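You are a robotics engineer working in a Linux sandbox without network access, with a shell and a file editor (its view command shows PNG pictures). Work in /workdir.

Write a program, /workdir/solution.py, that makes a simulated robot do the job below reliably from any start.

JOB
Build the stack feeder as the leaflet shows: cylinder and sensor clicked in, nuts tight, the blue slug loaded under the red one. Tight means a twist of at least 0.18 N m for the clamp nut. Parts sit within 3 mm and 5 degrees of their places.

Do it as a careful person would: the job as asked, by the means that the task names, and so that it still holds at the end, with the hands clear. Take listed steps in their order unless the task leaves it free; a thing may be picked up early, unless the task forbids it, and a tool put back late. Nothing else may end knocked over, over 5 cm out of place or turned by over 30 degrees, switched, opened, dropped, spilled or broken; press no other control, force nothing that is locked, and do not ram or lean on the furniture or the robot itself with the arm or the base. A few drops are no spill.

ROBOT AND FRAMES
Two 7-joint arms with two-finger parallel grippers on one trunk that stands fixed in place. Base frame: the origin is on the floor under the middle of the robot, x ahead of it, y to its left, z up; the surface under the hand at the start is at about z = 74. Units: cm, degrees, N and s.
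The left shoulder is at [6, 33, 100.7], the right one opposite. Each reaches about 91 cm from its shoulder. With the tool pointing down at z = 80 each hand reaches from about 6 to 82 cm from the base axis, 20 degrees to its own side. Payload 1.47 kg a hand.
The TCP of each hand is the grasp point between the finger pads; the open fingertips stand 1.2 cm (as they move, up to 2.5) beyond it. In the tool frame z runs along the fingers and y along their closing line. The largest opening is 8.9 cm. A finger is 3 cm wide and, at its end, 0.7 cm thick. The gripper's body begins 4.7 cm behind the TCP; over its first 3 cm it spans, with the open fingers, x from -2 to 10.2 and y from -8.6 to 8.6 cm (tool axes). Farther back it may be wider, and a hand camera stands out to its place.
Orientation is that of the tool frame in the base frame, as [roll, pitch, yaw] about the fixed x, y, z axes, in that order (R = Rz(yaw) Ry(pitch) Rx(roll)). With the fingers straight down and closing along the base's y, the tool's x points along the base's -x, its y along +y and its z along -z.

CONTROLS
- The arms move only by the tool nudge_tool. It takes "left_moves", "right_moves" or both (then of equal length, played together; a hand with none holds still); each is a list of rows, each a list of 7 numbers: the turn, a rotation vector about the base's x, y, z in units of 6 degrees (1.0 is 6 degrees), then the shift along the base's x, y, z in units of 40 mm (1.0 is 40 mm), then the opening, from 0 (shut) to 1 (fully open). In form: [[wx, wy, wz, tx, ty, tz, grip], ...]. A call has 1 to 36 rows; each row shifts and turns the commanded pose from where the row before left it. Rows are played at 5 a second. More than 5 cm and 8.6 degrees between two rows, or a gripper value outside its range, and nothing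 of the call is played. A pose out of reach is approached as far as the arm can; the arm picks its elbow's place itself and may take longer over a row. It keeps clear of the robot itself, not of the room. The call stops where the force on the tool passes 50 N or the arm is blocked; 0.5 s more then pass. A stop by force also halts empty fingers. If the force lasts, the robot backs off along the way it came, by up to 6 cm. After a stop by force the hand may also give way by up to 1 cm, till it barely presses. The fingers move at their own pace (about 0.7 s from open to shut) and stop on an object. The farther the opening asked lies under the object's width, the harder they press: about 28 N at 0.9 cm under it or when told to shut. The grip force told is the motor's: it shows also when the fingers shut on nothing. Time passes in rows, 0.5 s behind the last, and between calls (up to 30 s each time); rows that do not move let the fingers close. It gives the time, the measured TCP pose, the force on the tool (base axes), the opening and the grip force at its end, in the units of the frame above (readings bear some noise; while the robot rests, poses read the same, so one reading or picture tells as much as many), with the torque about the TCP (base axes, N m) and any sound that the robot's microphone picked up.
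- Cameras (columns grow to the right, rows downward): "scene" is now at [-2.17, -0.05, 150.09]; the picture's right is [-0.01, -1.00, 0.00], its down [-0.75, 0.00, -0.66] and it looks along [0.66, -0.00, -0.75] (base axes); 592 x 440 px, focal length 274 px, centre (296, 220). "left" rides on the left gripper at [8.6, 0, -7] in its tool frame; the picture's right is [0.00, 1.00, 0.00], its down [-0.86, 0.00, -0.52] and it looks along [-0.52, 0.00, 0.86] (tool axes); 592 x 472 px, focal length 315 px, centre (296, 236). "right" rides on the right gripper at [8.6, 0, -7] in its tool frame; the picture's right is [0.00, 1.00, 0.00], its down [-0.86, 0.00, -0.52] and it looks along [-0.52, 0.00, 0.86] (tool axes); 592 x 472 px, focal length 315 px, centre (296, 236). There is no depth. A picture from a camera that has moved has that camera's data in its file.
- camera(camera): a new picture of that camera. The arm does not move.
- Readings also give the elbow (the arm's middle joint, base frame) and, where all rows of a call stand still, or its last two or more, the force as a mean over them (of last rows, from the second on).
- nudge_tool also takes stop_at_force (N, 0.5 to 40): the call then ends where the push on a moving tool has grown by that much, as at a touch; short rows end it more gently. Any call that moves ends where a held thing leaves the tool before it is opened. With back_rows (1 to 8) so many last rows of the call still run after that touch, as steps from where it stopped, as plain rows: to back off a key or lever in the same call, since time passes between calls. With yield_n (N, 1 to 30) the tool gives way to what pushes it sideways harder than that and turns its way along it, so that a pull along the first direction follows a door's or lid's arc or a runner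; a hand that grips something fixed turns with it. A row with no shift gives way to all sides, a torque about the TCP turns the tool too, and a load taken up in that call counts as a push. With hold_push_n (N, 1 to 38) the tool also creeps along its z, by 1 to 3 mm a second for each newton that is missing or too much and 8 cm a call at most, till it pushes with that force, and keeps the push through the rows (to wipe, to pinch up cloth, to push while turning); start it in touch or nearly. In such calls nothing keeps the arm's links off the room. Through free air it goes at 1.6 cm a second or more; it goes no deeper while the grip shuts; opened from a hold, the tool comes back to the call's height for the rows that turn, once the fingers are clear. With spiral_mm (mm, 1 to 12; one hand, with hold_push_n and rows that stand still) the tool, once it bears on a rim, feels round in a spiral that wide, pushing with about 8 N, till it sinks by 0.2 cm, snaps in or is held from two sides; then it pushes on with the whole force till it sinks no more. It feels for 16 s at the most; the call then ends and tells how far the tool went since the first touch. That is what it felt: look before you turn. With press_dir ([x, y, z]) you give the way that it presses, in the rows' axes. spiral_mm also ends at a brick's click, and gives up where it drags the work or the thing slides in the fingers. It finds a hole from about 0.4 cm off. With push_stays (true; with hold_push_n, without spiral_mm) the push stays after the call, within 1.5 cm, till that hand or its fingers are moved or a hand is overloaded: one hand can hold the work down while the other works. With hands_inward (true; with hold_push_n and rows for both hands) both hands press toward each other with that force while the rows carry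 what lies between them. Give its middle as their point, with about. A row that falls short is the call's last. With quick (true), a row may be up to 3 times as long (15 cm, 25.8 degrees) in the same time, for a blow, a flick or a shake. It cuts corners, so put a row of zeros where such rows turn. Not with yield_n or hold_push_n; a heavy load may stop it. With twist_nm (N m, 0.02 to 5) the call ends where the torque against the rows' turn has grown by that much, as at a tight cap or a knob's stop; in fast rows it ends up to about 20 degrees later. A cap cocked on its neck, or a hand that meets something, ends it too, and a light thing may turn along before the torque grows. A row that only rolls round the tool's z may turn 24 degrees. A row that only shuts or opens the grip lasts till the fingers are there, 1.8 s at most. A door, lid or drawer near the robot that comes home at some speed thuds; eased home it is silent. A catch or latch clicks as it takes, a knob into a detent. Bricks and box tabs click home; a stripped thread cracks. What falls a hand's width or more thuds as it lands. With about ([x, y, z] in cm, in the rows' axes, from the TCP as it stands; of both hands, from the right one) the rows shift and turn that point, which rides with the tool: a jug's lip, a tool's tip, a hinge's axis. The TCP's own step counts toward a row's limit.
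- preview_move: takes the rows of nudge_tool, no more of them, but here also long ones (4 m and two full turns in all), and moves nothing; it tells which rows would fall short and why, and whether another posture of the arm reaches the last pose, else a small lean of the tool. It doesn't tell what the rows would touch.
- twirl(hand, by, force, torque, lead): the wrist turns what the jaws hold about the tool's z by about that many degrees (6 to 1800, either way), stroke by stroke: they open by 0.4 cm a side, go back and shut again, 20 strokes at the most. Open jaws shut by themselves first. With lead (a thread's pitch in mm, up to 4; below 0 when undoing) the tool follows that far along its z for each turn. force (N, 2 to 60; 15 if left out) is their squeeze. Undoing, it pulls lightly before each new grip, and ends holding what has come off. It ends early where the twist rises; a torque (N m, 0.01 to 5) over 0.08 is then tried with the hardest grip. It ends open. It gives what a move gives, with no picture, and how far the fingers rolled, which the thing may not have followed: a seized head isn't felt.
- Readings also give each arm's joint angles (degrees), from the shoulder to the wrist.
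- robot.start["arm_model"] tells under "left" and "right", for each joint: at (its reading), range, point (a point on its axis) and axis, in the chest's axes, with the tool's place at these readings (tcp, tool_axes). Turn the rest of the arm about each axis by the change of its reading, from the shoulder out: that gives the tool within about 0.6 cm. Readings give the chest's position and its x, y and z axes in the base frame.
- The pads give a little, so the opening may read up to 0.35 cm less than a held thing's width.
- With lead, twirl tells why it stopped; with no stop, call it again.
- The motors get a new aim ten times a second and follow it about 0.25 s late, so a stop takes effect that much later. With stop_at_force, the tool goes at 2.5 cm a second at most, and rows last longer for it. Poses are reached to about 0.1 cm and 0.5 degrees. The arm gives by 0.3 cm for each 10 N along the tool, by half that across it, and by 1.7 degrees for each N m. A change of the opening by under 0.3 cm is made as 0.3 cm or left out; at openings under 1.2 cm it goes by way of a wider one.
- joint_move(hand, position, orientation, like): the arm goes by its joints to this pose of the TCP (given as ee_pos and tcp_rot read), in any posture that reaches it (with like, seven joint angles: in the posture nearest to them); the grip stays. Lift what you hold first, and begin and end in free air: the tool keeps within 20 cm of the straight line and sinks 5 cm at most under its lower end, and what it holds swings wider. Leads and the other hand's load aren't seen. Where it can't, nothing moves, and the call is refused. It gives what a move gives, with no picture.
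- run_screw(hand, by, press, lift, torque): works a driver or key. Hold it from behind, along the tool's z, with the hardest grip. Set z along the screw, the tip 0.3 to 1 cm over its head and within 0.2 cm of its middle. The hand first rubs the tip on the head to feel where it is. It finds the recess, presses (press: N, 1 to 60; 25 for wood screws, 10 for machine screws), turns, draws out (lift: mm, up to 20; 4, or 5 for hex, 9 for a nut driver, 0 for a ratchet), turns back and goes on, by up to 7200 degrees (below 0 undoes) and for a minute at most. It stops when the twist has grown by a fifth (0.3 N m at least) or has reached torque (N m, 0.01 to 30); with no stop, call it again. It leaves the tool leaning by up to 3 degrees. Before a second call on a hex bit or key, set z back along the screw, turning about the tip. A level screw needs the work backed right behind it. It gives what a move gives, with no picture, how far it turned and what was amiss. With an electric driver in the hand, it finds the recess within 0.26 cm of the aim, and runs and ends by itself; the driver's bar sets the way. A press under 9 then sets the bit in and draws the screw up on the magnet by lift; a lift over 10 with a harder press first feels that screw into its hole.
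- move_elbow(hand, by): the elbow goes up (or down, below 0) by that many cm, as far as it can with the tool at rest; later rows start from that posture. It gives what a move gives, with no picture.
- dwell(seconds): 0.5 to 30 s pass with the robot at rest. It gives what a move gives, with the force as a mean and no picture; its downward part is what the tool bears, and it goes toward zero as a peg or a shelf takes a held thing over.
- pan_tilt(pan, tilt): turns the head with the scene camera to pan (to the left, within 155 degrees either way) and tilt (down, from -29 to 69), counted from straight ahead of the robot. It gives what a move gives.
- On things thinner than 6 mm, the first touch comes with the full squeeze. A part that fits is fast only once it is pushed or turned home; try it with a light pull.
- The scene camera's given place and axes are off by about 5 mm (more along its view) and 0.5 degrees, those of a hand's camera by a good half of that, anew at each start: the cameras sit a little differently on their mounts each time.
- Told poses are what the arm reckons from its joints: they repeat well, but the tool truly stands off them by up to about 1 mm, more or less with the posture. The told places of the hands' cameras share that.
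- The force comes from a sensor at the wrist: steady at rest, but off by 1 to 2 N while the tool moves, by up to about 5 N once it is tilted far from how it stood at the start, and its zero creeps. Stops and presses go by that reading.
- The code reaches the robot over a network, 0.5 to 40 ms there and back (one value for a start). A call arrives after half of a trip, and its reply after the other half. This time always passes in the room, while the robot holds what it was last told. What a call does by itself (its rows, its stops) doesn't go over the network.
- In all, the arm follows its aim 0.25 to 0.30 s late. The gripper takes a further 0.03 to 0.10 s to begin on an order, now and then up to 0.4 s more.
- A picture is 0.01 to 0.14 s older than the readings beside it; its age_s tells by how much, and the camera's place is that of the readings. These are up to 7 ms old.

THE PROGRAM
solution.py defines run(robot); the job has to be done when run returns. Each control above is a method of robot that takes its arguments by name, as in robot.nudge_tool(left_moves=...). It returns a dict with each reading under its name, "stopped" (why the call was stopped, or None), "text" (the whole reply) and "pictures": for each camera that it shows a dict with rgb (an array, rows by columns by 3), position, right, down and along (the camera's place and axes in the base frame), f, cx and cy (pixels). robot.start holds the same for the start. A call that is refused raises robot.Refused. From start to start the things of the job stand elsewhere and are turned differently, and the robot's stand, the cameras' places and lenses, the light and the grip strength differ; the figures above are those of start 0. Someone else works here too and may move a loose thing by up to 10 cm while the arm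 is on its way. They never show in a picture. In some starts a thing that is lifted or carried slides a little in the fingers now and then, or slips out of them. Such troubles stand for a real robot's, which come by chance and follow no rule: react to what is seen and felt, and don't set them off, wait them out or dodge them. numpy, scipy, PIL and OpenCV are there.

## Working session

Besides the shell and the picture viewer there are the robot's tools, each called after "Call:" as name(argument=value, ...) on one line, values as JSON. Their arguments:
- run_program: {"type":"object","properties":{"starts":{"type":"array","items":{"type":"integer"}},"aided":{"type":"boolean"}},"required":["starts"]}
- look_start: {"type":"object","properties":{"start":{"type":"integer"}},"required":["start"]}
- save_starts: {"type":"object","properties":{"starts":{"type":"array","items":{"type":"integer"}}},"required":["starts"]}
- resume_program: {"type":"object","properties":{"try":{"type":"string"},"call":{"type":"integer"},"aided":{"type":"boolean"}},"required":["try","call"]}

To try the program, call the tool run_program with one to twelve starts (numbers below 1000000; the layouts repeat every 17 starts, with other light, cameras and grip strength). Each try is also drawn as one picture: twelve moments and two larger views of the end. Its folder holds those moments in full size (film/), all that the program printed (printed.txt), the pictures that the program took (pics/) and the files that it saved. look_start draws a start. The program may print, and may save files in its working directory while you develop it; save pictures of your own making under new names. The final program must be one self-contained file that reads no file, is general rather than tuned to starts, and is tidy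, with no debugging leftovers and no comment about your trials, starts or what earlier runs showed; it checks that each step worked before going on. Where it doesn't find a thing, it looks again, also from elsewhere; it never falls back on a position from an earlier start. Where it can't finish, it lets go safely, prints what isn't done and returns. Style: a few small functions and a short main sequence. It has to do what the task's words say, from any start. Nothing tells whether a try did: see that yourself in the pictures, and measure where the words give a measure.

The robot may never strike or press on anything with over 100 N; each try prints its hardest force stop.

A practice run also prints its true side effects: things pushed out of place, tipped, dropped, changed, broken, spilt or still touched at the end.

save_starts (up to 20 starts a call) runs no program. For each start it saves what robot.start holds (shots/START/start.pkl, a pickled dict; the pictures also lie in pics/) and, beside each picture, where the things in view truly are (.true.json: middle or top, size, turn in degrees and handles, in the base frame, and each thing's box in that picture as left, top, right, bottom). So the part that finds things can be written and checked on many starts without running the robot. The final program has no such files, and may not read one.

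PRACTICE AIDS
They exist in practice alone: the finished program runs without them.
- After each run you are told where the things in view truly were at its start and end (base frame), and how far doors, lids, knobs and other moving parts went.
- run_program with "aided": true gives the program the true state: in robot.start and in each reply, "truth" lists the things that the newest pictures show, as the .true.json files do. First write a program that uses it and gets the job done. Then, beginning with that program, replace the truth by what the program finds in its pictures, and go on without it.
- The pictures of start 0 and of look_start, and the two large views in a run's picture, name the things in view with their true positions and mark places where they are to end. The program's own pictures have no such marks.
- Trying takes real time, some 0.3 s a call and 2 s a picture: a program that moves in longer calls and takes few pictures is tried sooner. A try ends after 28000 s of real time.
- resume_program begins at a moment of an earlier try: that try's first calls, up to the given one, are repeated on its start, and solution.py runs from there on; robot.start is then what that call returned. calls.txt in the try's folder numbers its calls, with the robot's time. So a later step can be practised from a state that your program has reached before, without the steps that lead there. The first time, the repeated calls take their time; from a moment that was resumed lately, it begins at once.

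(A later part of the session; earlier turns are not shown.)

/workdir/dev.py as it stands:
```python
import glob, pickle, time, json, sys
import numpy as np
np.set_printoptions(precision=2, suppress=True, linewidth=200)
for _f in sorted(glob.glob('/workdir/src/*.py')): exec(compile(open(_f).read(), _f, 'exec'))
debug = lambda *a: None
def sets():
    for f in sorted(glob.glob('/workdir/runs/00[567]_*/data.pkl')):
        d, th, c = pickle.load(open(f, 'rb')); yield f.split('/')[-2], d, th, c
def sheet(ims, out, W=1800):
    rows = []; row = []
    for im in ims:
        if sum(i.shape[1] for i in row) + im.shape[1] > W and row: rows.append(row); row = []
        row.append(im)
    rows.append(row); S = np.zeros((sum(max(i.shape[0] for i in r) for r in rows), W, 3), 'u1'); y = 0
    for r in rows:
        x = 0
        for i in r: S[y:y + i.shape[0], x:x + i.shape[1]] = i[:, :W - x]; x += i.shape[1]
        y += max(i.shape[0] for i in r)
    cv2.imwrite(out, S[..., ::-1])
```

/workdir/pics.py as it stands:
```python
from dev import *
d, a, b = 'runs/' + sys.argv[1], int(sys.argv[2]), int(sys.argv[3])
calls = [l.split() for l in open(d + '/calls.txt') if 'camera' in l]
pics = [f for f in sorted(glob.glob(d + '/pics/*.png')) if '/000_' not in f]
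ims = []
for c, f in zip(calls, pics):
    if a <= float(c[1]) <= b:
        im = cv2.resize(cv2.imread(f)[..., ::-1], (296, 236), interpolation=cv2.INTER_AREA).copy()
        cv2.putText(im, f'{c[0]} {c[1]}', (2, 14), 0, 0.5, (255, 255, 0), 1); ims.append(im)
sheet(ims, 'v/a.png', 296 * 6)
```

```bash
cd /workdir && grep -c . runs/053_start152/calls.txt && grep camera runs/053_start152/calls.txt | awk '{printf "%s:%s ", $1, $2}' | cut -c1-1500; python pics.py 053_start152 1640 1790; python - <<'EOF'
import glob, cv2, numpy as np
p = sorted(glob.glob('/workdir/runs/053_start152/pics/*.png'))[-4:]
print(p)
ims = [cv2.resize(cv2.imread(f), (740, 590)) for f in p]
cv2.imwrite('/workdir/v/a.png', np.vstack([np.hstack(ims[:2]), np.hstack(ims[2:])]))
EOF
```

```text
659
4:6.1 7:13.1 10:17.5 13:22.0 16:26.5 21:40.2 24:44.8 27:49.3 30:53.8 32:61.3 33:61.6 36:67.1 40:76.8 43:86.8 53:102.6 57:112.4 60:122.7 63:128.3 67:138.2 70:162.4 74:172.0 78:185.6 89:202.3 93:212.1 96:218.6 99:223.1 104:233.7 107:244.2 111:253.9 114:264.4 122:279.4 125:281.9 134:296.9 138:306.5 141:316.7 144:321.6 148:332.2 152:343.7 160:356.5 169:373.0 172:378.3 176:387.9 180:396.5 188:409.3 191:412.1 200:434.9 203:437.7 212:455.0 215:457.9 218:460.5 227:484.7 232:495.1 235:504.9 238:509.8 242:519.7 245:529.8 253:541.8 262:555.7 265:561.0 270:571.6 274:584.3 282:597.0 291:611.6 294:617.3 298:627.0 304:646.3 315:664.3 319:674.2 322:681.3 325:688.4 329:699.0 334:723.0 338:733.6 341:748.4 344:754.9 349:765.7 354:791.1 358:800.9 363:821.0 367:831.7 370:842.2 373:848.5 377:858.3 382:883.6 386:894.1 389:908.3 393:916.4 397:926.4 402:954.4 406:964.8 411:986.7 416:997.4 419:1009.6 422:1016.7 427:1028.2 432:1054.0 437:1065.5 440:1081.2 443:1087.6 448:1098.4 453:1122.5 457:1132.6 462:1152.8 467:1163.8 470:1174.4 473:1181.6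 478:1192.9 483:1216.7 487:1226.5 490:1240.1 493:1247.2 497:1258.0 502:1283.2 506:1293.1 512:1313.7 517:1324.3 520:1334.9 524:1342.2 529:1352.6 535:1377.6 539:1388.0 542:1401.6 545:1408.3 549:1418.3 554:1441.4 559:1452.4 564:1473.1 568:1483.3 571:1494.0 574:1500.4 578:1510.4 583:1536.3 587:1547.6 590:1561.3 594:1568.7 598:1578.5 603:1602.1 607:1611.7 612:1631.2 616:1641.1 619:1651.7 623:1660.3 628:1671.0 633:1694.2 637:1704.2 640:1718.4 643:1725.5 648:1737.1 653:176
['/workdir/runs/053_start152/pics/694_right.png', '/workdir/runs/053_start152/pics/699_right.png', '/workdir/runs/053_start152/pics/704_left.png', '/workdir/runs/053_start152/pics/708_left.png']
```

View /workdir/v/a.png

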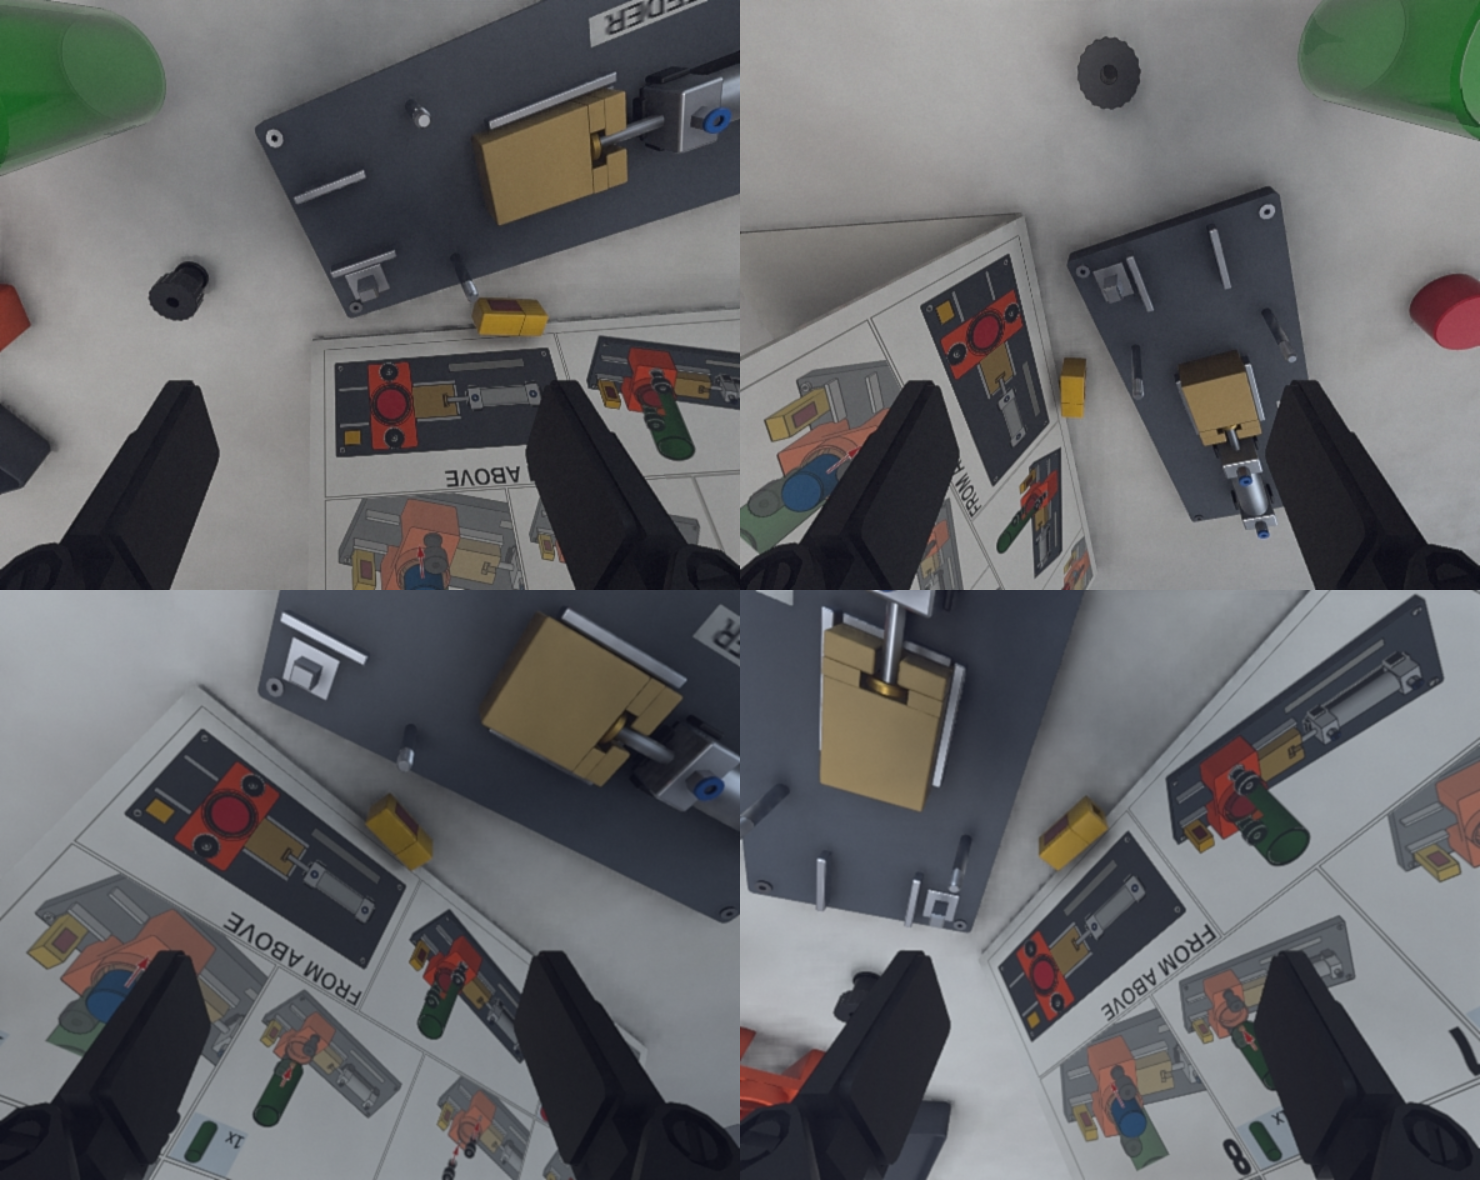

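```bash
cd /workdir && md5sum solution.py build/final_v4.py && wc -l solution.py && ls src && grep -n "Handle(" src/*.py | head -40
```

```text
47450cb0624f2cea67ce0fed0574e3b1  solution.py
47450cb0624f2cea67ce0fed0574e3b1  build/final_v4.py
1357 solution.py
a_head.py
b_shapes.py
c_vision.py
d_arm.py
e_plan.py
f_look.py
g_handle.py
src/b_shapes.py:208:                [Handle((0, 0, 2.4), X, 2.6, 0.8, Z), Handle((0, 0, 1.5), Z, 3, 0.5)],
src/b_shapes.py:214:                [Handle((0, 0, 1.25), X, 4, 0, Z), Handle((0, 0, 1.25), Z, 2.5, 0.5)],
src/b_shapes.py:220:         [Handle((0, 0, 1.1), Y, 4, 0), Handle((0, 0, 1.1), X, 6, 0.2), Handle((0.5, 0, 1.1), Z, 2.2, 0.5)]),
src/b_shapes.py:222:         [Handle((0, 0, 0), Y, 2.2, 0.7, X)],
src/b_shapes.py:225:         [Handle((0, 0, 2.2), X, 2, 0.6), Handle((0, 0, 2.2), Y, 1.6, 0.4)],
src/b_shapes.py:228:         [Handle((0, 0, 3.1), X, 5.6, 0.55), Handle((0, 3.8, 1.9), X, 5.6, 0.5), Handle((0, 4.4, 1.75), Z, 3.5, 0.5)],
src/b_shapes.py:232:         [Handle((0, 0, 7.5), X, 4.8, 0.5, Z)], symmetry=16, base="bridge"),
```

```bash
cd /workdir && cat solution.py | head -520
```

```text
"""Builds the stack feeder of the leaflet.

Each part is found in the pictures, measured by fitting its edge model, regrasped on the table
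if it lies the wrong way or out of reach, lined up over its place by the hand camera and put in
by feel. Lengths are in cm, angles in degrees, poses are 4 x 4 matrices in the base frame.
"""
from collections import defaultdict, namedtuple
from contextlib import suppress
from copy import copy
from dataclasses import dataclass
from functools import cache, cached_property
from itertools import product

import cv2
import numpy as np
from numpy.linalg import inv, norm
from scipy.spatial.transform import Rotation


class Trouble(Exception):
    """A step did not work out and has to be tried afresh."""


# ---------------------------------------------------------------- poses

def pose(shift=(0, 0, 0), turn=(0, 0, 0)):
    T = np.eye(4)
    T[:3, :3] = cv2.Rodrigues(np.radians(np.array(turn, float)))[0]
    T[:3, 3] = shift
    return T


def spin(angle):
    return pose(turn=(0, 0, angle))


def raised(T, height):
    return pose((0, 0, height)) @ T


def backed(T, distance):
    return T @ pose((0, 0, -distance))


def apply(T, points):
    return np.asarray(points) @ T[:3, :3].T + T[:3, 3]


def turn_between(A, B):
    return Rotation.from_matrix(B[:3, :3] @ A[:3, :3].T).as_rotvec(degrees=True)


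DOWN = pose(turn=(0, 180, 0))
TABLE = 74


# ---------------------------------------------------------------- shapes

def prism(outline, low, high, axis=2):
    """A convex solid: its face planes, and samples of its edges with direction and both face normals."""
    count, up = len(outline), np.eye(3)[axis]
    foot, head = (np.roll(np.c_[outline, np.full(count, z)], axis + 1, 1) for z in (low, high))
    sides = np.cross(np.roll(foot, -1, 0) - foot, up)
    sides /= norm(sides, axis=1, keepdims=True)
    samples = []
    for i in range(count):
        edges = [(head[i - 1], head[i], sides[i - 1], up, False)]
        if high - low > 0.03:
            edges += [(foot[i - 1], foot[i], sides[i - 1], -up, False),
                      (foot[i], head[i], sides[i - 1], sides[i], count > 4)]
        for a, b, face, other_face, smooth in edges:
            pieces = int(norm(b - a) / 0.273) + 1
            samples += [[*(a + (k + 0.5) / pieces * (b - a)), *((b - a) / pieces), *face, *other_face, smooth]
                        for k in range(pieces)]
    planes = np.vstack([np.c_[sides, (sides * foot).sum(1)], [*up, high], [*-up, -low]])
    return planes, np.array(samples)


def box(x, y, z):
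    """Each extent is a pair of limits or a half width."""
    (x0, x1), (y0, y1), (z0, z1) = (sorted(v) if np.ndim(v) else (-v, v) for v in (x, y, z))
    return prism(np.array([(x0, y0), (x1, y0), (x1, y1), (x0, y1)]), z0, z1)


def rod(radius, span, at=(0, 0), axis=2):
    angles = np.linspace(0, 2 * np.pi, 32 if radius > 0.8 else 16, endpoint=False)
    radius *= 1 + angles[1] ** 2 / 12
    return prism(radius * np.c_[np.cos(angles), np.sin(angles)] + at, *span, axis)


def both(solid):
    """The solid for the side -1 and for the side +1."""
    return solid(-1), solid(1)


class Shape:
    """A union of solids, whose rounded edges seem to lie inside their faces by the bevel."""

    def __init__(self, *solids, bevel=0.005):
        self.solids, self.bevel = solids, bevel
        samples = np.vstack([samples for _, samples in solids])
        self.points = samples[:, :3]
        touching = sum((self.points @ planes[:, :3].T - planes[:, 3]).max(1) < 0.004 for planes, _ in solids)
        self.edges = samples[touching == 1]

    def moved(self, T):
        """The solids of the shape at the pose T."""
        turn = T[:3, :3].T
        return [(np.c_[planes[:, :3] @ turn, planes[:, 3] + planes[:, :3] @ turn @ T[:3, 3]],
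                 np.c_[(apply(T, samples[:, :3]), *(samples[:, k:k + 3] @ turn for k in (3, 6, 9)), samples[:, 12])])
                for planes, samples in self.solids]

    def middle(self, T=np.eye(4)):
        points = apply(T, self.points)
        return (points.min(0) + points.max(0)) / 2

    def entry(self, eye, points):
        """At which share of the way from the eye to each point the shape is met; inf where it is not."""
        first = np.full(len(points), np.inf)
        for planes, _ in self.solids:
            start = (planes[:, :3] @ eye - planes[:, 3] + 0.004)[:, None]
            slope = planes[:, :3] @ (points - eye).T + 1e-12
            share = -start / slope
            enters, leaves = np.where(slope < 0, share, 0).max(0), np.where(slope > 0, share, np.inf).min(0)
            first = np.where((enters > 0) & (enters < leaves), np.minimum(first, enters), first)
        return first

    def seen_from(self, eye):
        """The edge samples that show, and their directions."""
        sight = eye - self.edges[:, :3]
        one, other = ((self.edges[:, k:k + 3] * sight).sum(1) > 0 for k in (6, 9))
        edges = self.edges[np.where(self.edges[:, 12] > 0, one ^ other, one | other)]
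        edges = edges[self.entry(eye, edges[:, :3]) >= 1]
        return edges[:, :3] - self.bevel * (edges[:, 6:9] + edges[:, 9:12]) * (1 - edges[:, 12:]), edges[:, 3:6]


def finger_length(opening):
    """How far the fingertips stand beyond the TCP."""
    return np.sqrt(5.3 ** 2 - (opening / 2 - 1) ** 2) - 2.81


def hand_boxes(opening):
    tip, pad = finger_length(opening), opening / 2
    links = [(0, 0.72, 0, 3.75), (0.7, 1.2, 1.55, 3.75), (0.3, 2, 3.7, 5.7), (1, 3.6, 5.2, 7), (2, 4.9, 6.6, 8.6)]
    fingers = [((-1.55, 1.55), (side * (pad + inner), side * (pad + outer)), (tip - near, tip - far))
               for side in (-1, 1) for inner, outer, near, far in links]
    return fingers + [((-2, 2), (-5, 5), (-4.7, -8)), ((-5.8, 3.8), (-5, 5), (-8, -15)),
                      ((3.8, 11), (-1.5, 1.5), (-6.6, -10)), ((-5, 5), (-5, 5), (-15, -28))]


@cache
def hand_shape(opening):
    return Shape(*(box(*extents) for extents in hand_boxes(opening)))


@cache
def hand_points(opening):
    """Points on the hand's surface, so close together near the fingers that no stud fits between them."""
    points = []
    for extents in hand_boxes(opening):
        step = 1.1 if max(extents[2]) > -10 else 3
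        cloud = np.array(list(product(*(np.linspace(a, b, int(abs(b - a) / step) + 2) for a, b in extents))))
        points.append(cloud[((cloud == cloud[0]) | (cloud == cloud[-1])).any(1)])
    return np.vstack(points)


PLATE = Shape(
    box(14.5, 6, (-1.2, 0)), box((-10.82, -0.77), (-4.77, -3.61), (0, 0.02)),
    box((-11.84, -2.76), 1.25, (0, 0.15)), box((-1.4, -1.05), 1.9, (0, 0.55)),
    box((11.91, 12.91), (3.4, 4.2), (0, 1.5)),
    *both(lambda s: rod(0.3, (0, 4.4), (7.2, 4.2 * s))),
    *both(lambda s: box((-7.3 + 4.61 * s, -7.3 + 4.82 * s), 0.88, (0, 0.72))),
    *(box(x, (2.07 * s, 2.49 * s), (0, 0.85)) for x in ((-1.39, 4.15), (10.23, 13.98)) for s in (-1, 1)),
    *(box(x, (1.37 * s, 1.62 * s), (0, 1.14)) for x in ((-11.55, -10.44), (-4.16, -3.05)) for s in (-1, 1)))
PUSHER = Shape(
    box((-1.5, 3), 2, (0, 2.2)), box((-3, -1.5), 2, (0, 0.65)),
    *both(lambda s: box((-3, -2.1), (0.4 * s, 2 * s), (0.65, 2.2))),
    *both(lambda s: box((-2.1, -1.5), (0.8 * s, 2 * s), (0.65, 2.2))), bevel=0.025)
CYLINDER = Shape(
    rod(1.1, (-2.9, 2.9), axis=0), rod(0.25, (4.5, 7.4), axis=0), rod(0.68, (7.4, 7.7), axis=0),
    *both(lambda s: box((2.9 * s, 4.5 * s), 1.3, 1.3)),
    *both(lambda s: rod(0.43, (1.3, 2.25), (3.7 * s, 0))), bevel=0.02)
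SENSOR = Shape(box(1, 0.8, (0, 4)), box(0.53, 0.42, (-0.04, 0)), box(1.01, 0.81, (1.38, 1.42)),
               box(0.6, (-0.84, -0.8), (1.8, 3.5)), bevel=0.035)
BRIDGE = Shape(
    box(2.8, 5.4, (2.7, 3.5)), rod(2.8, (3.5, 4.7)), rod(2.45, (4.7, 4.72)),
    *both(lambda s: box(2.8, (2.1 * s, 5.4 * s), (0, 2.7))), *both(lambda s: rod(0.34, (3.5, 3.52), (0, 4.2 * s))))
NUT = Shape(rod(1.28, (1.8, 3)), rod(0.72, (0.25, 1.8)), rod(0.95, (0, 0.25)), rod(0.32, (3, 3.02)), bevel=0.015)
TUBE = Shape(rod(2.4, (0, 10)))
SLUG = Shape(rod(2, (0, 2.5)), bevel=0.04)
LEAFLET = Shape(*Shape(box(21, (0, 29.7), (-0.02, 0))).moved(pose((0, 0, 0.55), (61, 0, 0))))


# ---------------------------------------------------------------- parts

X, Y, Z = np.eye(3)
Handle = namedtuple("Handle", "middle across width depth round_about", defaults=[None])
Grasp = namedtuple("Grasp", "tool middle width cost")
UPRIGHT, SIDES, ENDS, OVER = [(0, 0, 0)], [(90, 0, 0), (-90, 0, 0)], [(0, 90, 0), (0, -90, 0)], [(180, 0, 0)]
GAP = 0.8  # by so much the fingers open wider than a part


@dataclass
class Part:
    name: str
    shape: Shape
    colour: str
    place: tuple       # on the plate
    entry: float       # so far above its place it first meets the assembly
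    lies: list         # the turns in which it can lie, the right one first
    handles: list      # where it can be held, the best one first
    symmetry: int = 1  # it fits in so many turns about the vertical
    tips_from: tuple = ()  # turns from which it falls into the right one
    rolls: float = 0       # by about so much it may roll between the pads
    window: tuple = ()     # points of a plum window in its side that faces -y
    base: str = "plate"    # the thing that it is lined up with
    needs: str = ""        # the loose part that has to be in place for it
    push: float = 0        # the force that clicks it in
    thread: float = 0      # so far it is screwed down
    allowance: float = 0.4   # it has gone in if it stops no more than so far above its place
    overtravel: float = 0.4  # by so much it is lowered past its place, to be sure that it bears

    @property
    def length(self):
        return np.ptp(self.shape.points, axis=0).max()

    def resting(self, turn):
        """The pose in which the part lies on the origin."""
        T = pose(turn=turn)
        return pose((*-self.shape.middle(T)[:2], -apply(T, self.shape.points)[:, 2].min())) @ T

    @cached_property
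    def grasps(self):
        grasps = []
        pitches = np.add.outer((0, 90, 180, 270), (-30, -15, -7, 0, 7, 15, 30, 45)).ravel()
        for rank, handle in enumerate(self.handles):
            axis, step = (Z, 180) if handle.round_about is None else (handle.round_about, 22.5)
            side = np.roll(handle.across, 1)
            start = pose(handle.middle)
            start[:3, :3] = np.c_[np.cross(handle.across, side), handle.across, side]
            for angle, pitch in product(np.arange(0, 180, step), pitches):
                for flip in (0, 180):
                    T = pose(handle.middle, axis * angle) @ pose(-np.array(handle.middle)) @ start
                    T = T @ pose(turn=Y * pitch) @ spin(flip)
                    depth = min(handle.depth, self.room_for_fingers(T, handle.width))
                    if depth > -0.35:
                        tool = T @ pose(Z * (depth - finger_length(handle.width)))
                        grasps.append(Grasp(tool, handle.middle, handle.width, rank + 2 * (handle.depth - depth)))
        return grasps

    def room_for_fingers(self, T, width):
        """How far fingertips can go along T before they near a face on which the part may lie."""
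        tips = apply(T, list(product((-1.55, 1.55), np.array((-1, 1)) * ((width + GAP) / 2 + 0.72), (0,))))
        low, high, way = self.shape.points.min(0), self.shape.points.max(0), T[:3, 2]
        room = np.where(way > 0, high - tips.max(0), tips.min(0) - low) - 0.2
        facing = np.abs(way) > 0.45
        return (room[facing] / np.abs(way[facing])).min()


def nut(name, y):
    return Part(name, NUT, "black", (7.2, y, 3.5), 1, UPRIGHT + ENDS[:1] + OVER + [(0, 79, 0)],
                [Handle((0, 0, 2.4), X, 2.6, 0.8, Z), Handle((0, 0, 1.5), Z, 3, 0.5)],
                symmetry=16, thread=0.45, allowance=0.85)


def slug(colour):
    return Part(colour + " slug", SLUG, colour, (7.2, 0, 12.7), 0.8, UPRIGHT + ENDS[:1],
                [Handle((0, 0, 1.25), X, 4, 0, Z), Handle((0, 0, 1.25), Z, 2.5, 0.5)],
                symmetry=16, base="tube", needs="tube", overtravel=0)


PARTS = {part.name: part for part in (  # in the order of the leaflet
    Part("pusher", PUSHER, "tan", (2.05, 0, 0), 0.85, UPRIGHT + SIDES + ENDS + OVER,
         [Handle((0, 0, 1.1), Y, 4, 0), Handle((0, 0, 1.1), X, 6, 0.2), Handle((0.5, 0, 1.1), Z, 2.2, 0.5)]),
    Part("cylinder", CYLINDER, "silver", (-7.3, 0, 1.45), 1.45, UPRIGHT + SIDES,
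         [Handle((0, 0, 0), Y, 2.2, 0.7, X)],
         tips_from=((30, 0, 0), (-30, 0, 0)), rolls=2, needs="pusher", push=30, allowance=0.25),
    Part("sensor", SENSOR, "yellow", (12.41, 3.8, 0.18), 1.3, UPRIGHT + SIDES + ENDS + OVER,
         [Handle((0, 0, 2.2), X, 2, 0.6), Handle((0, 0, 2.2), Y, 1.6, 0.4)],
         window=tuple(product((-0.3, 0, 0.3), (-0.9,), (2.3, 2.7, 3.1))), push=25, allowance=0.65),
    Part("bridge", BRIDGE, "orange", (7.2, 0, 0), 4.4, UPRIGHT + SIDES[:1] + ENDS[:1] + OVER,
         [Handle((0, 0, 3.1), X, 5.6, 0.55), Handle((0, 3.8, 1.9), X, 5.6, 0.5), Handle((0, 4.4, 1.75), Z, 3.5, 0.5)],
         symmetry=2),
    nut("near nut", -4.2), nut("far nut", 4.2),
    Part("tube", TUBE, "green", (7.2, 0, 3.5), 1.2, UPRIGHT + ENDS[:1],
         [Handle((0, 0, 7.5), X, 4.8, 0.5, Z)], symmetry=16, base="bridge"),
    slug("blue"), slug("red"))}


# ---------------------------------------------------------------- pictures

COLOURS = {  # hue, saturation and brightness, with the table as white
    "tan": ((26, 52), (0.25, 0.54), (0.3, 2)), "yellow": ((28, 60), (0.54, 1), (0.3, 2)),
    "orange": ((-2, 22), (0.35, 1), (0.3, 2)), "red": ((-25, -2), (0.35, 1), (0.3, 2)),
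    "green": ((90, 165), (0.2, 1), (0.15, 2)), "blue": ((200, 235), (0.4, 1), (0.35, 2)),
    "black": ((-60, 300), (0, 0.4), (0, 0.46)), "silver": ((-60, 300), (0, 0.25), (0.4, 0.8)),
    "plum": ((-60, 16), (0.08, 0.8), (0, 0.9))}


def grid(x, y, step, z):
    rows, columns = np.meshgrid(np.arange(x[0], x[1] + 1e-6, step), np.arange(y[0], y[1] + 1e-6, step), indexing="ij")
    return np.stack([rows, columns, np.full_like(rows, z)], -1)


def sample(image, pixels):
    return cv2.remap(image, pixels.astype("f4"), None, cv2.INTER_LINEAR, borderMode=cv2.BORDER_REPLICATE)


class Picture:
    def __init__(self, shot, correction=np.eye(4)):
        self.told = pose(shot["position"])
        self.told[:3, :3] = Rotation.from_matrix(np.c_[shot["right"], shot["down"], shot["along"]]).as_matrix()
        self.pose = self.told @ correction
        self.focal, self.centre = shot["f"], np.array([shot["cx"], shot["cy"]]) - 0.5
        self.screens = []  # shapes, with their poses, that hide what is behind them
        self.image = cv2.GaussianBlur(shot["rgb"].astype("f4"), (0, 0), 0.7)
        pixels = self.project(grid((30, 95), (-50, 50), 1, TABLE))
        table = sample(self.image, pixels)[self.inside(pixels)]
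        self.image /= np.median(table[table.min(1) >= np.percentile(table.min(1), 65)], 0)

    def behind(self, screens):
        more = copy(self)
        more.screens = self.screens + screens
        return more

    def project(self, points):
        local = apply(inv(self.pose), points)
        return local[..., :2] * (self.focal / np.maximum(local[..., 2:], 1e-3)) + self.centre

    def inside(self, pixels):
        return ((pixels > 3) & (pixels < np.array(self.image.shape[1::-1]) - 4)).all(-1)

    def hidden(self, points, screens=None, beyond=1):
        """Which points lie behind a screen, or with a large `beyond`, on any line of sight to one."""
        hidden = np.zeros(len(points), bool)
        for shape, T in self.screens if screens is None else screens:
            hidden |= shape.entry(apply(inv(T), self.pose[:3, 3]), apply(inv(T), points)) < beyond
        return hidden

    @cached_property
    def masks(self):
        hsv = cv2.cvtColor(self.image, cv2.COLOR_RGB2HSV)
        hsv[..., 0] = (hsv[..., 0] + 60) % 360 - 60
        return {name: (cv2.inRange(hsv, *zip(*np.array(limits, float))) / 255).astype("f4")
                for name, limits in COLOURS.items()}

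    def shows(self, colour, points):
        pixels = self.project(points)
        return (sample(self.masks[colour], pixels) > 0.5) & self.inside(pixels)

    @cached_property
    def edge_maps(self):
        """For eight directions, how clear an edge of that direction lies near each pixel."""
        dx, dy = (cv2.Sobel(self.image, -1, *order, scale=1 / 8) for order in ((1, 0), (0, 1)))
        maps = []
        for angle in np.arange(8) * np.pi / 8:
            across = norm(dx * np.cos(angle) + dy * np.sin(angle), axis=2)
            along = norm(dy * np.cos(angle) - dx * np.sin(angle), axis=2)
            clear = np.clip((across - 1.5 * along - 0.01) / 0.04, 0, 1).astype("f4")
            maps.append(cv2.GaussianBlur(cv2.dilate(clear, np.ones((3, 3))), (0, 0), 1.2))
        return np.array(maps)

    def outline(self, shape, T):
        """The shape's edge samples in view: their points, pixels, normals in the picture and weights."""
        samples, directions = shape.seen_from(apply(inv(T), self.pose[:3, 3]))
        points = apply(T, samples)
        pixels = self.project(points)
        tangents = self.project(apply(T, samples + directions)) - pixels
        lengths = norm(tangents, axis=1) + 1e-9
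        keep = self.inside(pixels) & ~self.hidden(points)
        normals = tangents[:, ::-1] * (-1, 1) / lengths[:, None]
        return samples[keep], pixels[keep], normals[keep], np.minimum(lengths[keep] / 4, 1)

    def nearest_edges(self, pixels, normals, reach):
        """How far along each normal the nearest edge lies, and how clear it is."""
        steps = np.arange(-reach - 1, reach + 1.01, 0.5)
        lines = pixels[:, None] + normals[:, None] * steps[:, None]
        aside = normals[:, None, ::-1] * (-1, 1)
        profiles = sum(sample(self.image, lines + k * aside) for k in (-1, 0, 1)) / 3
        slopes = norm(profiles[:, 2:] - profiles[:, :-2], axis=2)
        before, here, after, steps = slopes[:, :-2], slopes[:, 1:-1], slopes[:, 2:], steps[2:-2]
        peaks = (here >= before) & (here > after)
        best = np.arange(len(pixels)), (np.sqrt(here) * peaks * np.exp(-(steps / reach) ** 2 / 2)).argmax(1)
        bend = np.minimum(before - 2 * here + after, -1e-6)
        offsets = steps + np.clip((before - after) / bend, -1, 1) / 4
        return offsets[best], np.clip((here[best] - 0.012) / 0.04, 0, 1) * peaks[best]


def adjust(sights, spread, reaches):
    """Finds the unknowns that lay the shapes' edges onto those in the pictures.

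    A sight is a picture, a shape and a function from the unknowns to the shape's pose. Also returns
    how much edge was found where it should be, and how much was looked for.
    """
    x, prior = np.zeros(len(spread)), np.diag(1 / np.square(spread))
    for reach in reaches:
        rows = []
        for picture, shape, place in sights:
            points, pixels, normals, weights = picture.outline(shape, place(x))
            if len(points):
                slopes = [((picture.project(apply(place(x + dx), points)) - pixels) * normals).sum(1) * 1e3
                          for dx in np.eye(len(x)) / 1e3]
                rows.append(np.c_[(*picture.nearest_edges(pixels, normals, reach), weights, *slopes)])
        if not rows:
            return x, 0, 1
        rows = np.vstack(rows)
        (offsets, clear, weights), slopes, step = rows[:, :3].T, rows[:, 3:], np.zeros(len(x))
        for _ in range(6):
            trust = weights * clear / (1 + ((offsets - slopes @ step) / (0.3 * reach)) ** 2)
            step = np.linalg.solve((slopes.T * trust) @ slopes + prior, (slopes.T * trust) @ offsets - prior @ x)
        x = x + step
    return x, (weights * np.sqrt(clear) * np.exp(-((offsets - slopes @ step) / 1.3) ** 2)).sum(), weights.sum()


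# How unsure a pose is along and about x, y and z
LEVEL = 2, 2, 0.001, 0.01, 0.01, 10           # of a thing on the table
TUMBLED = 2, 2, 1, 15, 15, 15                 # of one that lies on others
BUILT_IN = 0.2, 0.2, 0.08, 0.01, 0.01, 0.7    # of one that was measured before
PUT_IN = 0.2, 0.2, 0.2, 2, 2, 2               # of one that was just let go in its place
STEADY = 0.04, 0.1, 0.04, 0.1, 0.3, 0.1       # of a held part, in the tool's axes
SLID = 0.1, 0.1, 0.1, 0.1, 0.3, 0.1           # of one that has slid in the fingers
SWUNG = 0.1, 0.1, 0.1, 0.3, 3, 0.3            # of one that has turned in them
Fit = namedtuple("Fit", "pose support score")


def fit(shape, T, pictures, spread=LEVEL, reaches=(6, 4, 2.5, 2), pivot=None):
    pivot = pose(T[:3, 3]) if pivot is None else pivot
    arm = inv(pivot) @ T

    def place(x):
        return pivot @ pose(x[:3], x[3:]) @ arm

    x, found, sought = adjust([(picture, shape, place) for picture in pictures], spread, reaches)
    return Fit(place(x), found / sought, found - 0.45 * sought)


def search(shape, poses, pictures, radius, step):
    """Slides the shape level from each of the poses to where most edges match; the best poses come first."""
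    shifts = grid((-radius, radius), (-radius, radius), step, 0).reshape(-1, 3)
    found = []
    for T in poses:
        scores = np.zeros(len(shifts))
        for picture in pictures:
            points, _, normals, weights = picture.outline(shape, T)
            stride = len(points) // 70 + 1
            pixels = picture.project(apply(T, points[::stride]) + shifts[:, None]).round().astype(int)
            columns, rows = np.moveaxis(np.clip(pixels, 0, np.array(picture.image.shape[1::-1]) - 1), 2, 0)
            ways = np.round(np.arctan2(*normals[::stride].T[::-1]) * 8 / np.pi).astype(int) % 8
            scores += (picture.edge_maps[ways, rows, columns] - 0.3) @ weights[::stride] * stride
        found.append((scores.max(), pose(shifts[scores.argmax()]) @ T))
    return [T for _, T in sorted(found, key=lambda item: -item[0])]


def search_by_colour(shape, colour, spot, pictures, count=800):
    """Shakes the shape from poses turned any way into the patches of its colour; the best poses come first."""
    random = np.random.default_rng(0)
    points = random.choice(shape.points, 60) - shape.middle()
    gaps = [np.sqrt(cv2.distanceTransform((picture.masks[colour] == 0).astype("u1"), cv2.DIST_L2, 3).clip(0, 80))
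            for picture in pictures]
    turns, costs = random.normal(size=(count, 4)), np.full(count, np.inf)
    places = (*spot[:2], TABLE + 4) + random.uniform(-1, 1, (count, 3)) * (4, 4, 2)
    for scale in np.geomspace(1.2, 0.1, 150):
        turned = Rotation.from_rotvec(random.normal(0, scale / 4, (count, 3))) * Rotation.from_quat(turns)
        moved = places + random.normal(0, scale, (count, 3))
        clouds = points @ turned.inv().as_matrix() + moved[:, None]
        outside = sum(sample(gap, picture.project(clouds)).mean(1) for gap, picture in zip(gaps, pictures))
        cost = outside + np.maximum(TABLE - clouds[..., 2].min(1), 0)
        better = cost < costs
        turns[better], places[better], costs[better] = turned.as_quat()[better], moved[better], cost[better]
    turns = Rotation.from_quat(turns).as_rotvec(degrees=True)
    return [pose(places[k], turns[k]) @ pose(-shape.middle()) for k in costs.argsort()]


def distinct(poses, count):
    """The first few of the poses that are turned differently."""
    chosen = []
    for T in poses:
        if len(chosen) < count and all(norm(turn_between(T, other)) > 25 for other in chosen):
            chosen.append(T)
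    return chosen


def best_fit(shape, poses, pictures, radius, step):
    return fit(shape, search(shape, poses, pictures, radius, step)[0], pictures)


def fit_near(shape, T, pictures, spread):
    """Fits the shape at T and wherever else nearby its edges match, and takes the better fit."""
    starts = T, search(shape, [T], pictures, 2, 0.1)[0]
    return max((fit(shape, start, pictures, spread) for start in starts), key=lambda found: found.score)


def calibrate(pictures, plate):
    """From views of the plate all round: how the camera sits on its mount, and the plate's pose."""
    def moved(x):
        return pose(plate[:3, 3]) @ pose(x[6:9], x[9:]) @ pose(-plate[:3, 3]) @ plate

    def seen_by(picture):
        return lambda x: picture.pose @ inv(picture.pose @ pose(x[:3], x[3:6])) @ moved(x)

    x, found, sought = adjust([(picture, PLATE, seen_by(picture)) for picture in pictures],
                              (0.5,) * 6 + LEVEL, (10, 7, 4, 3, 2, 2))
    return pose(x[:3], x[3:6]), Fit(moved(x), found / sought, found - 0.45 * sought)


# ---------------------------------------------------------------- arms

OPEN = 8.9
REACH = 64.7        # greatest distance from the shoulder to the wrist
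WRIST = 24.7, 7.6   # the wrist lies so far behind the TCP and so far beside the tool's axis
ELBOW_UP = [-29, -25, 0, 135, 0, 70, -90]


def lean_of(T):
    """The rotation vector that tips a hand that points down into the direction of T."""
    axis = np.cross((0, 0, -1), T[:3, 2])
    return axis / max(norm(axis), 1e-9) * np.degrees(np.arccos(np.clip(-T[2, 2], -1, 1)))


class Arm:
```

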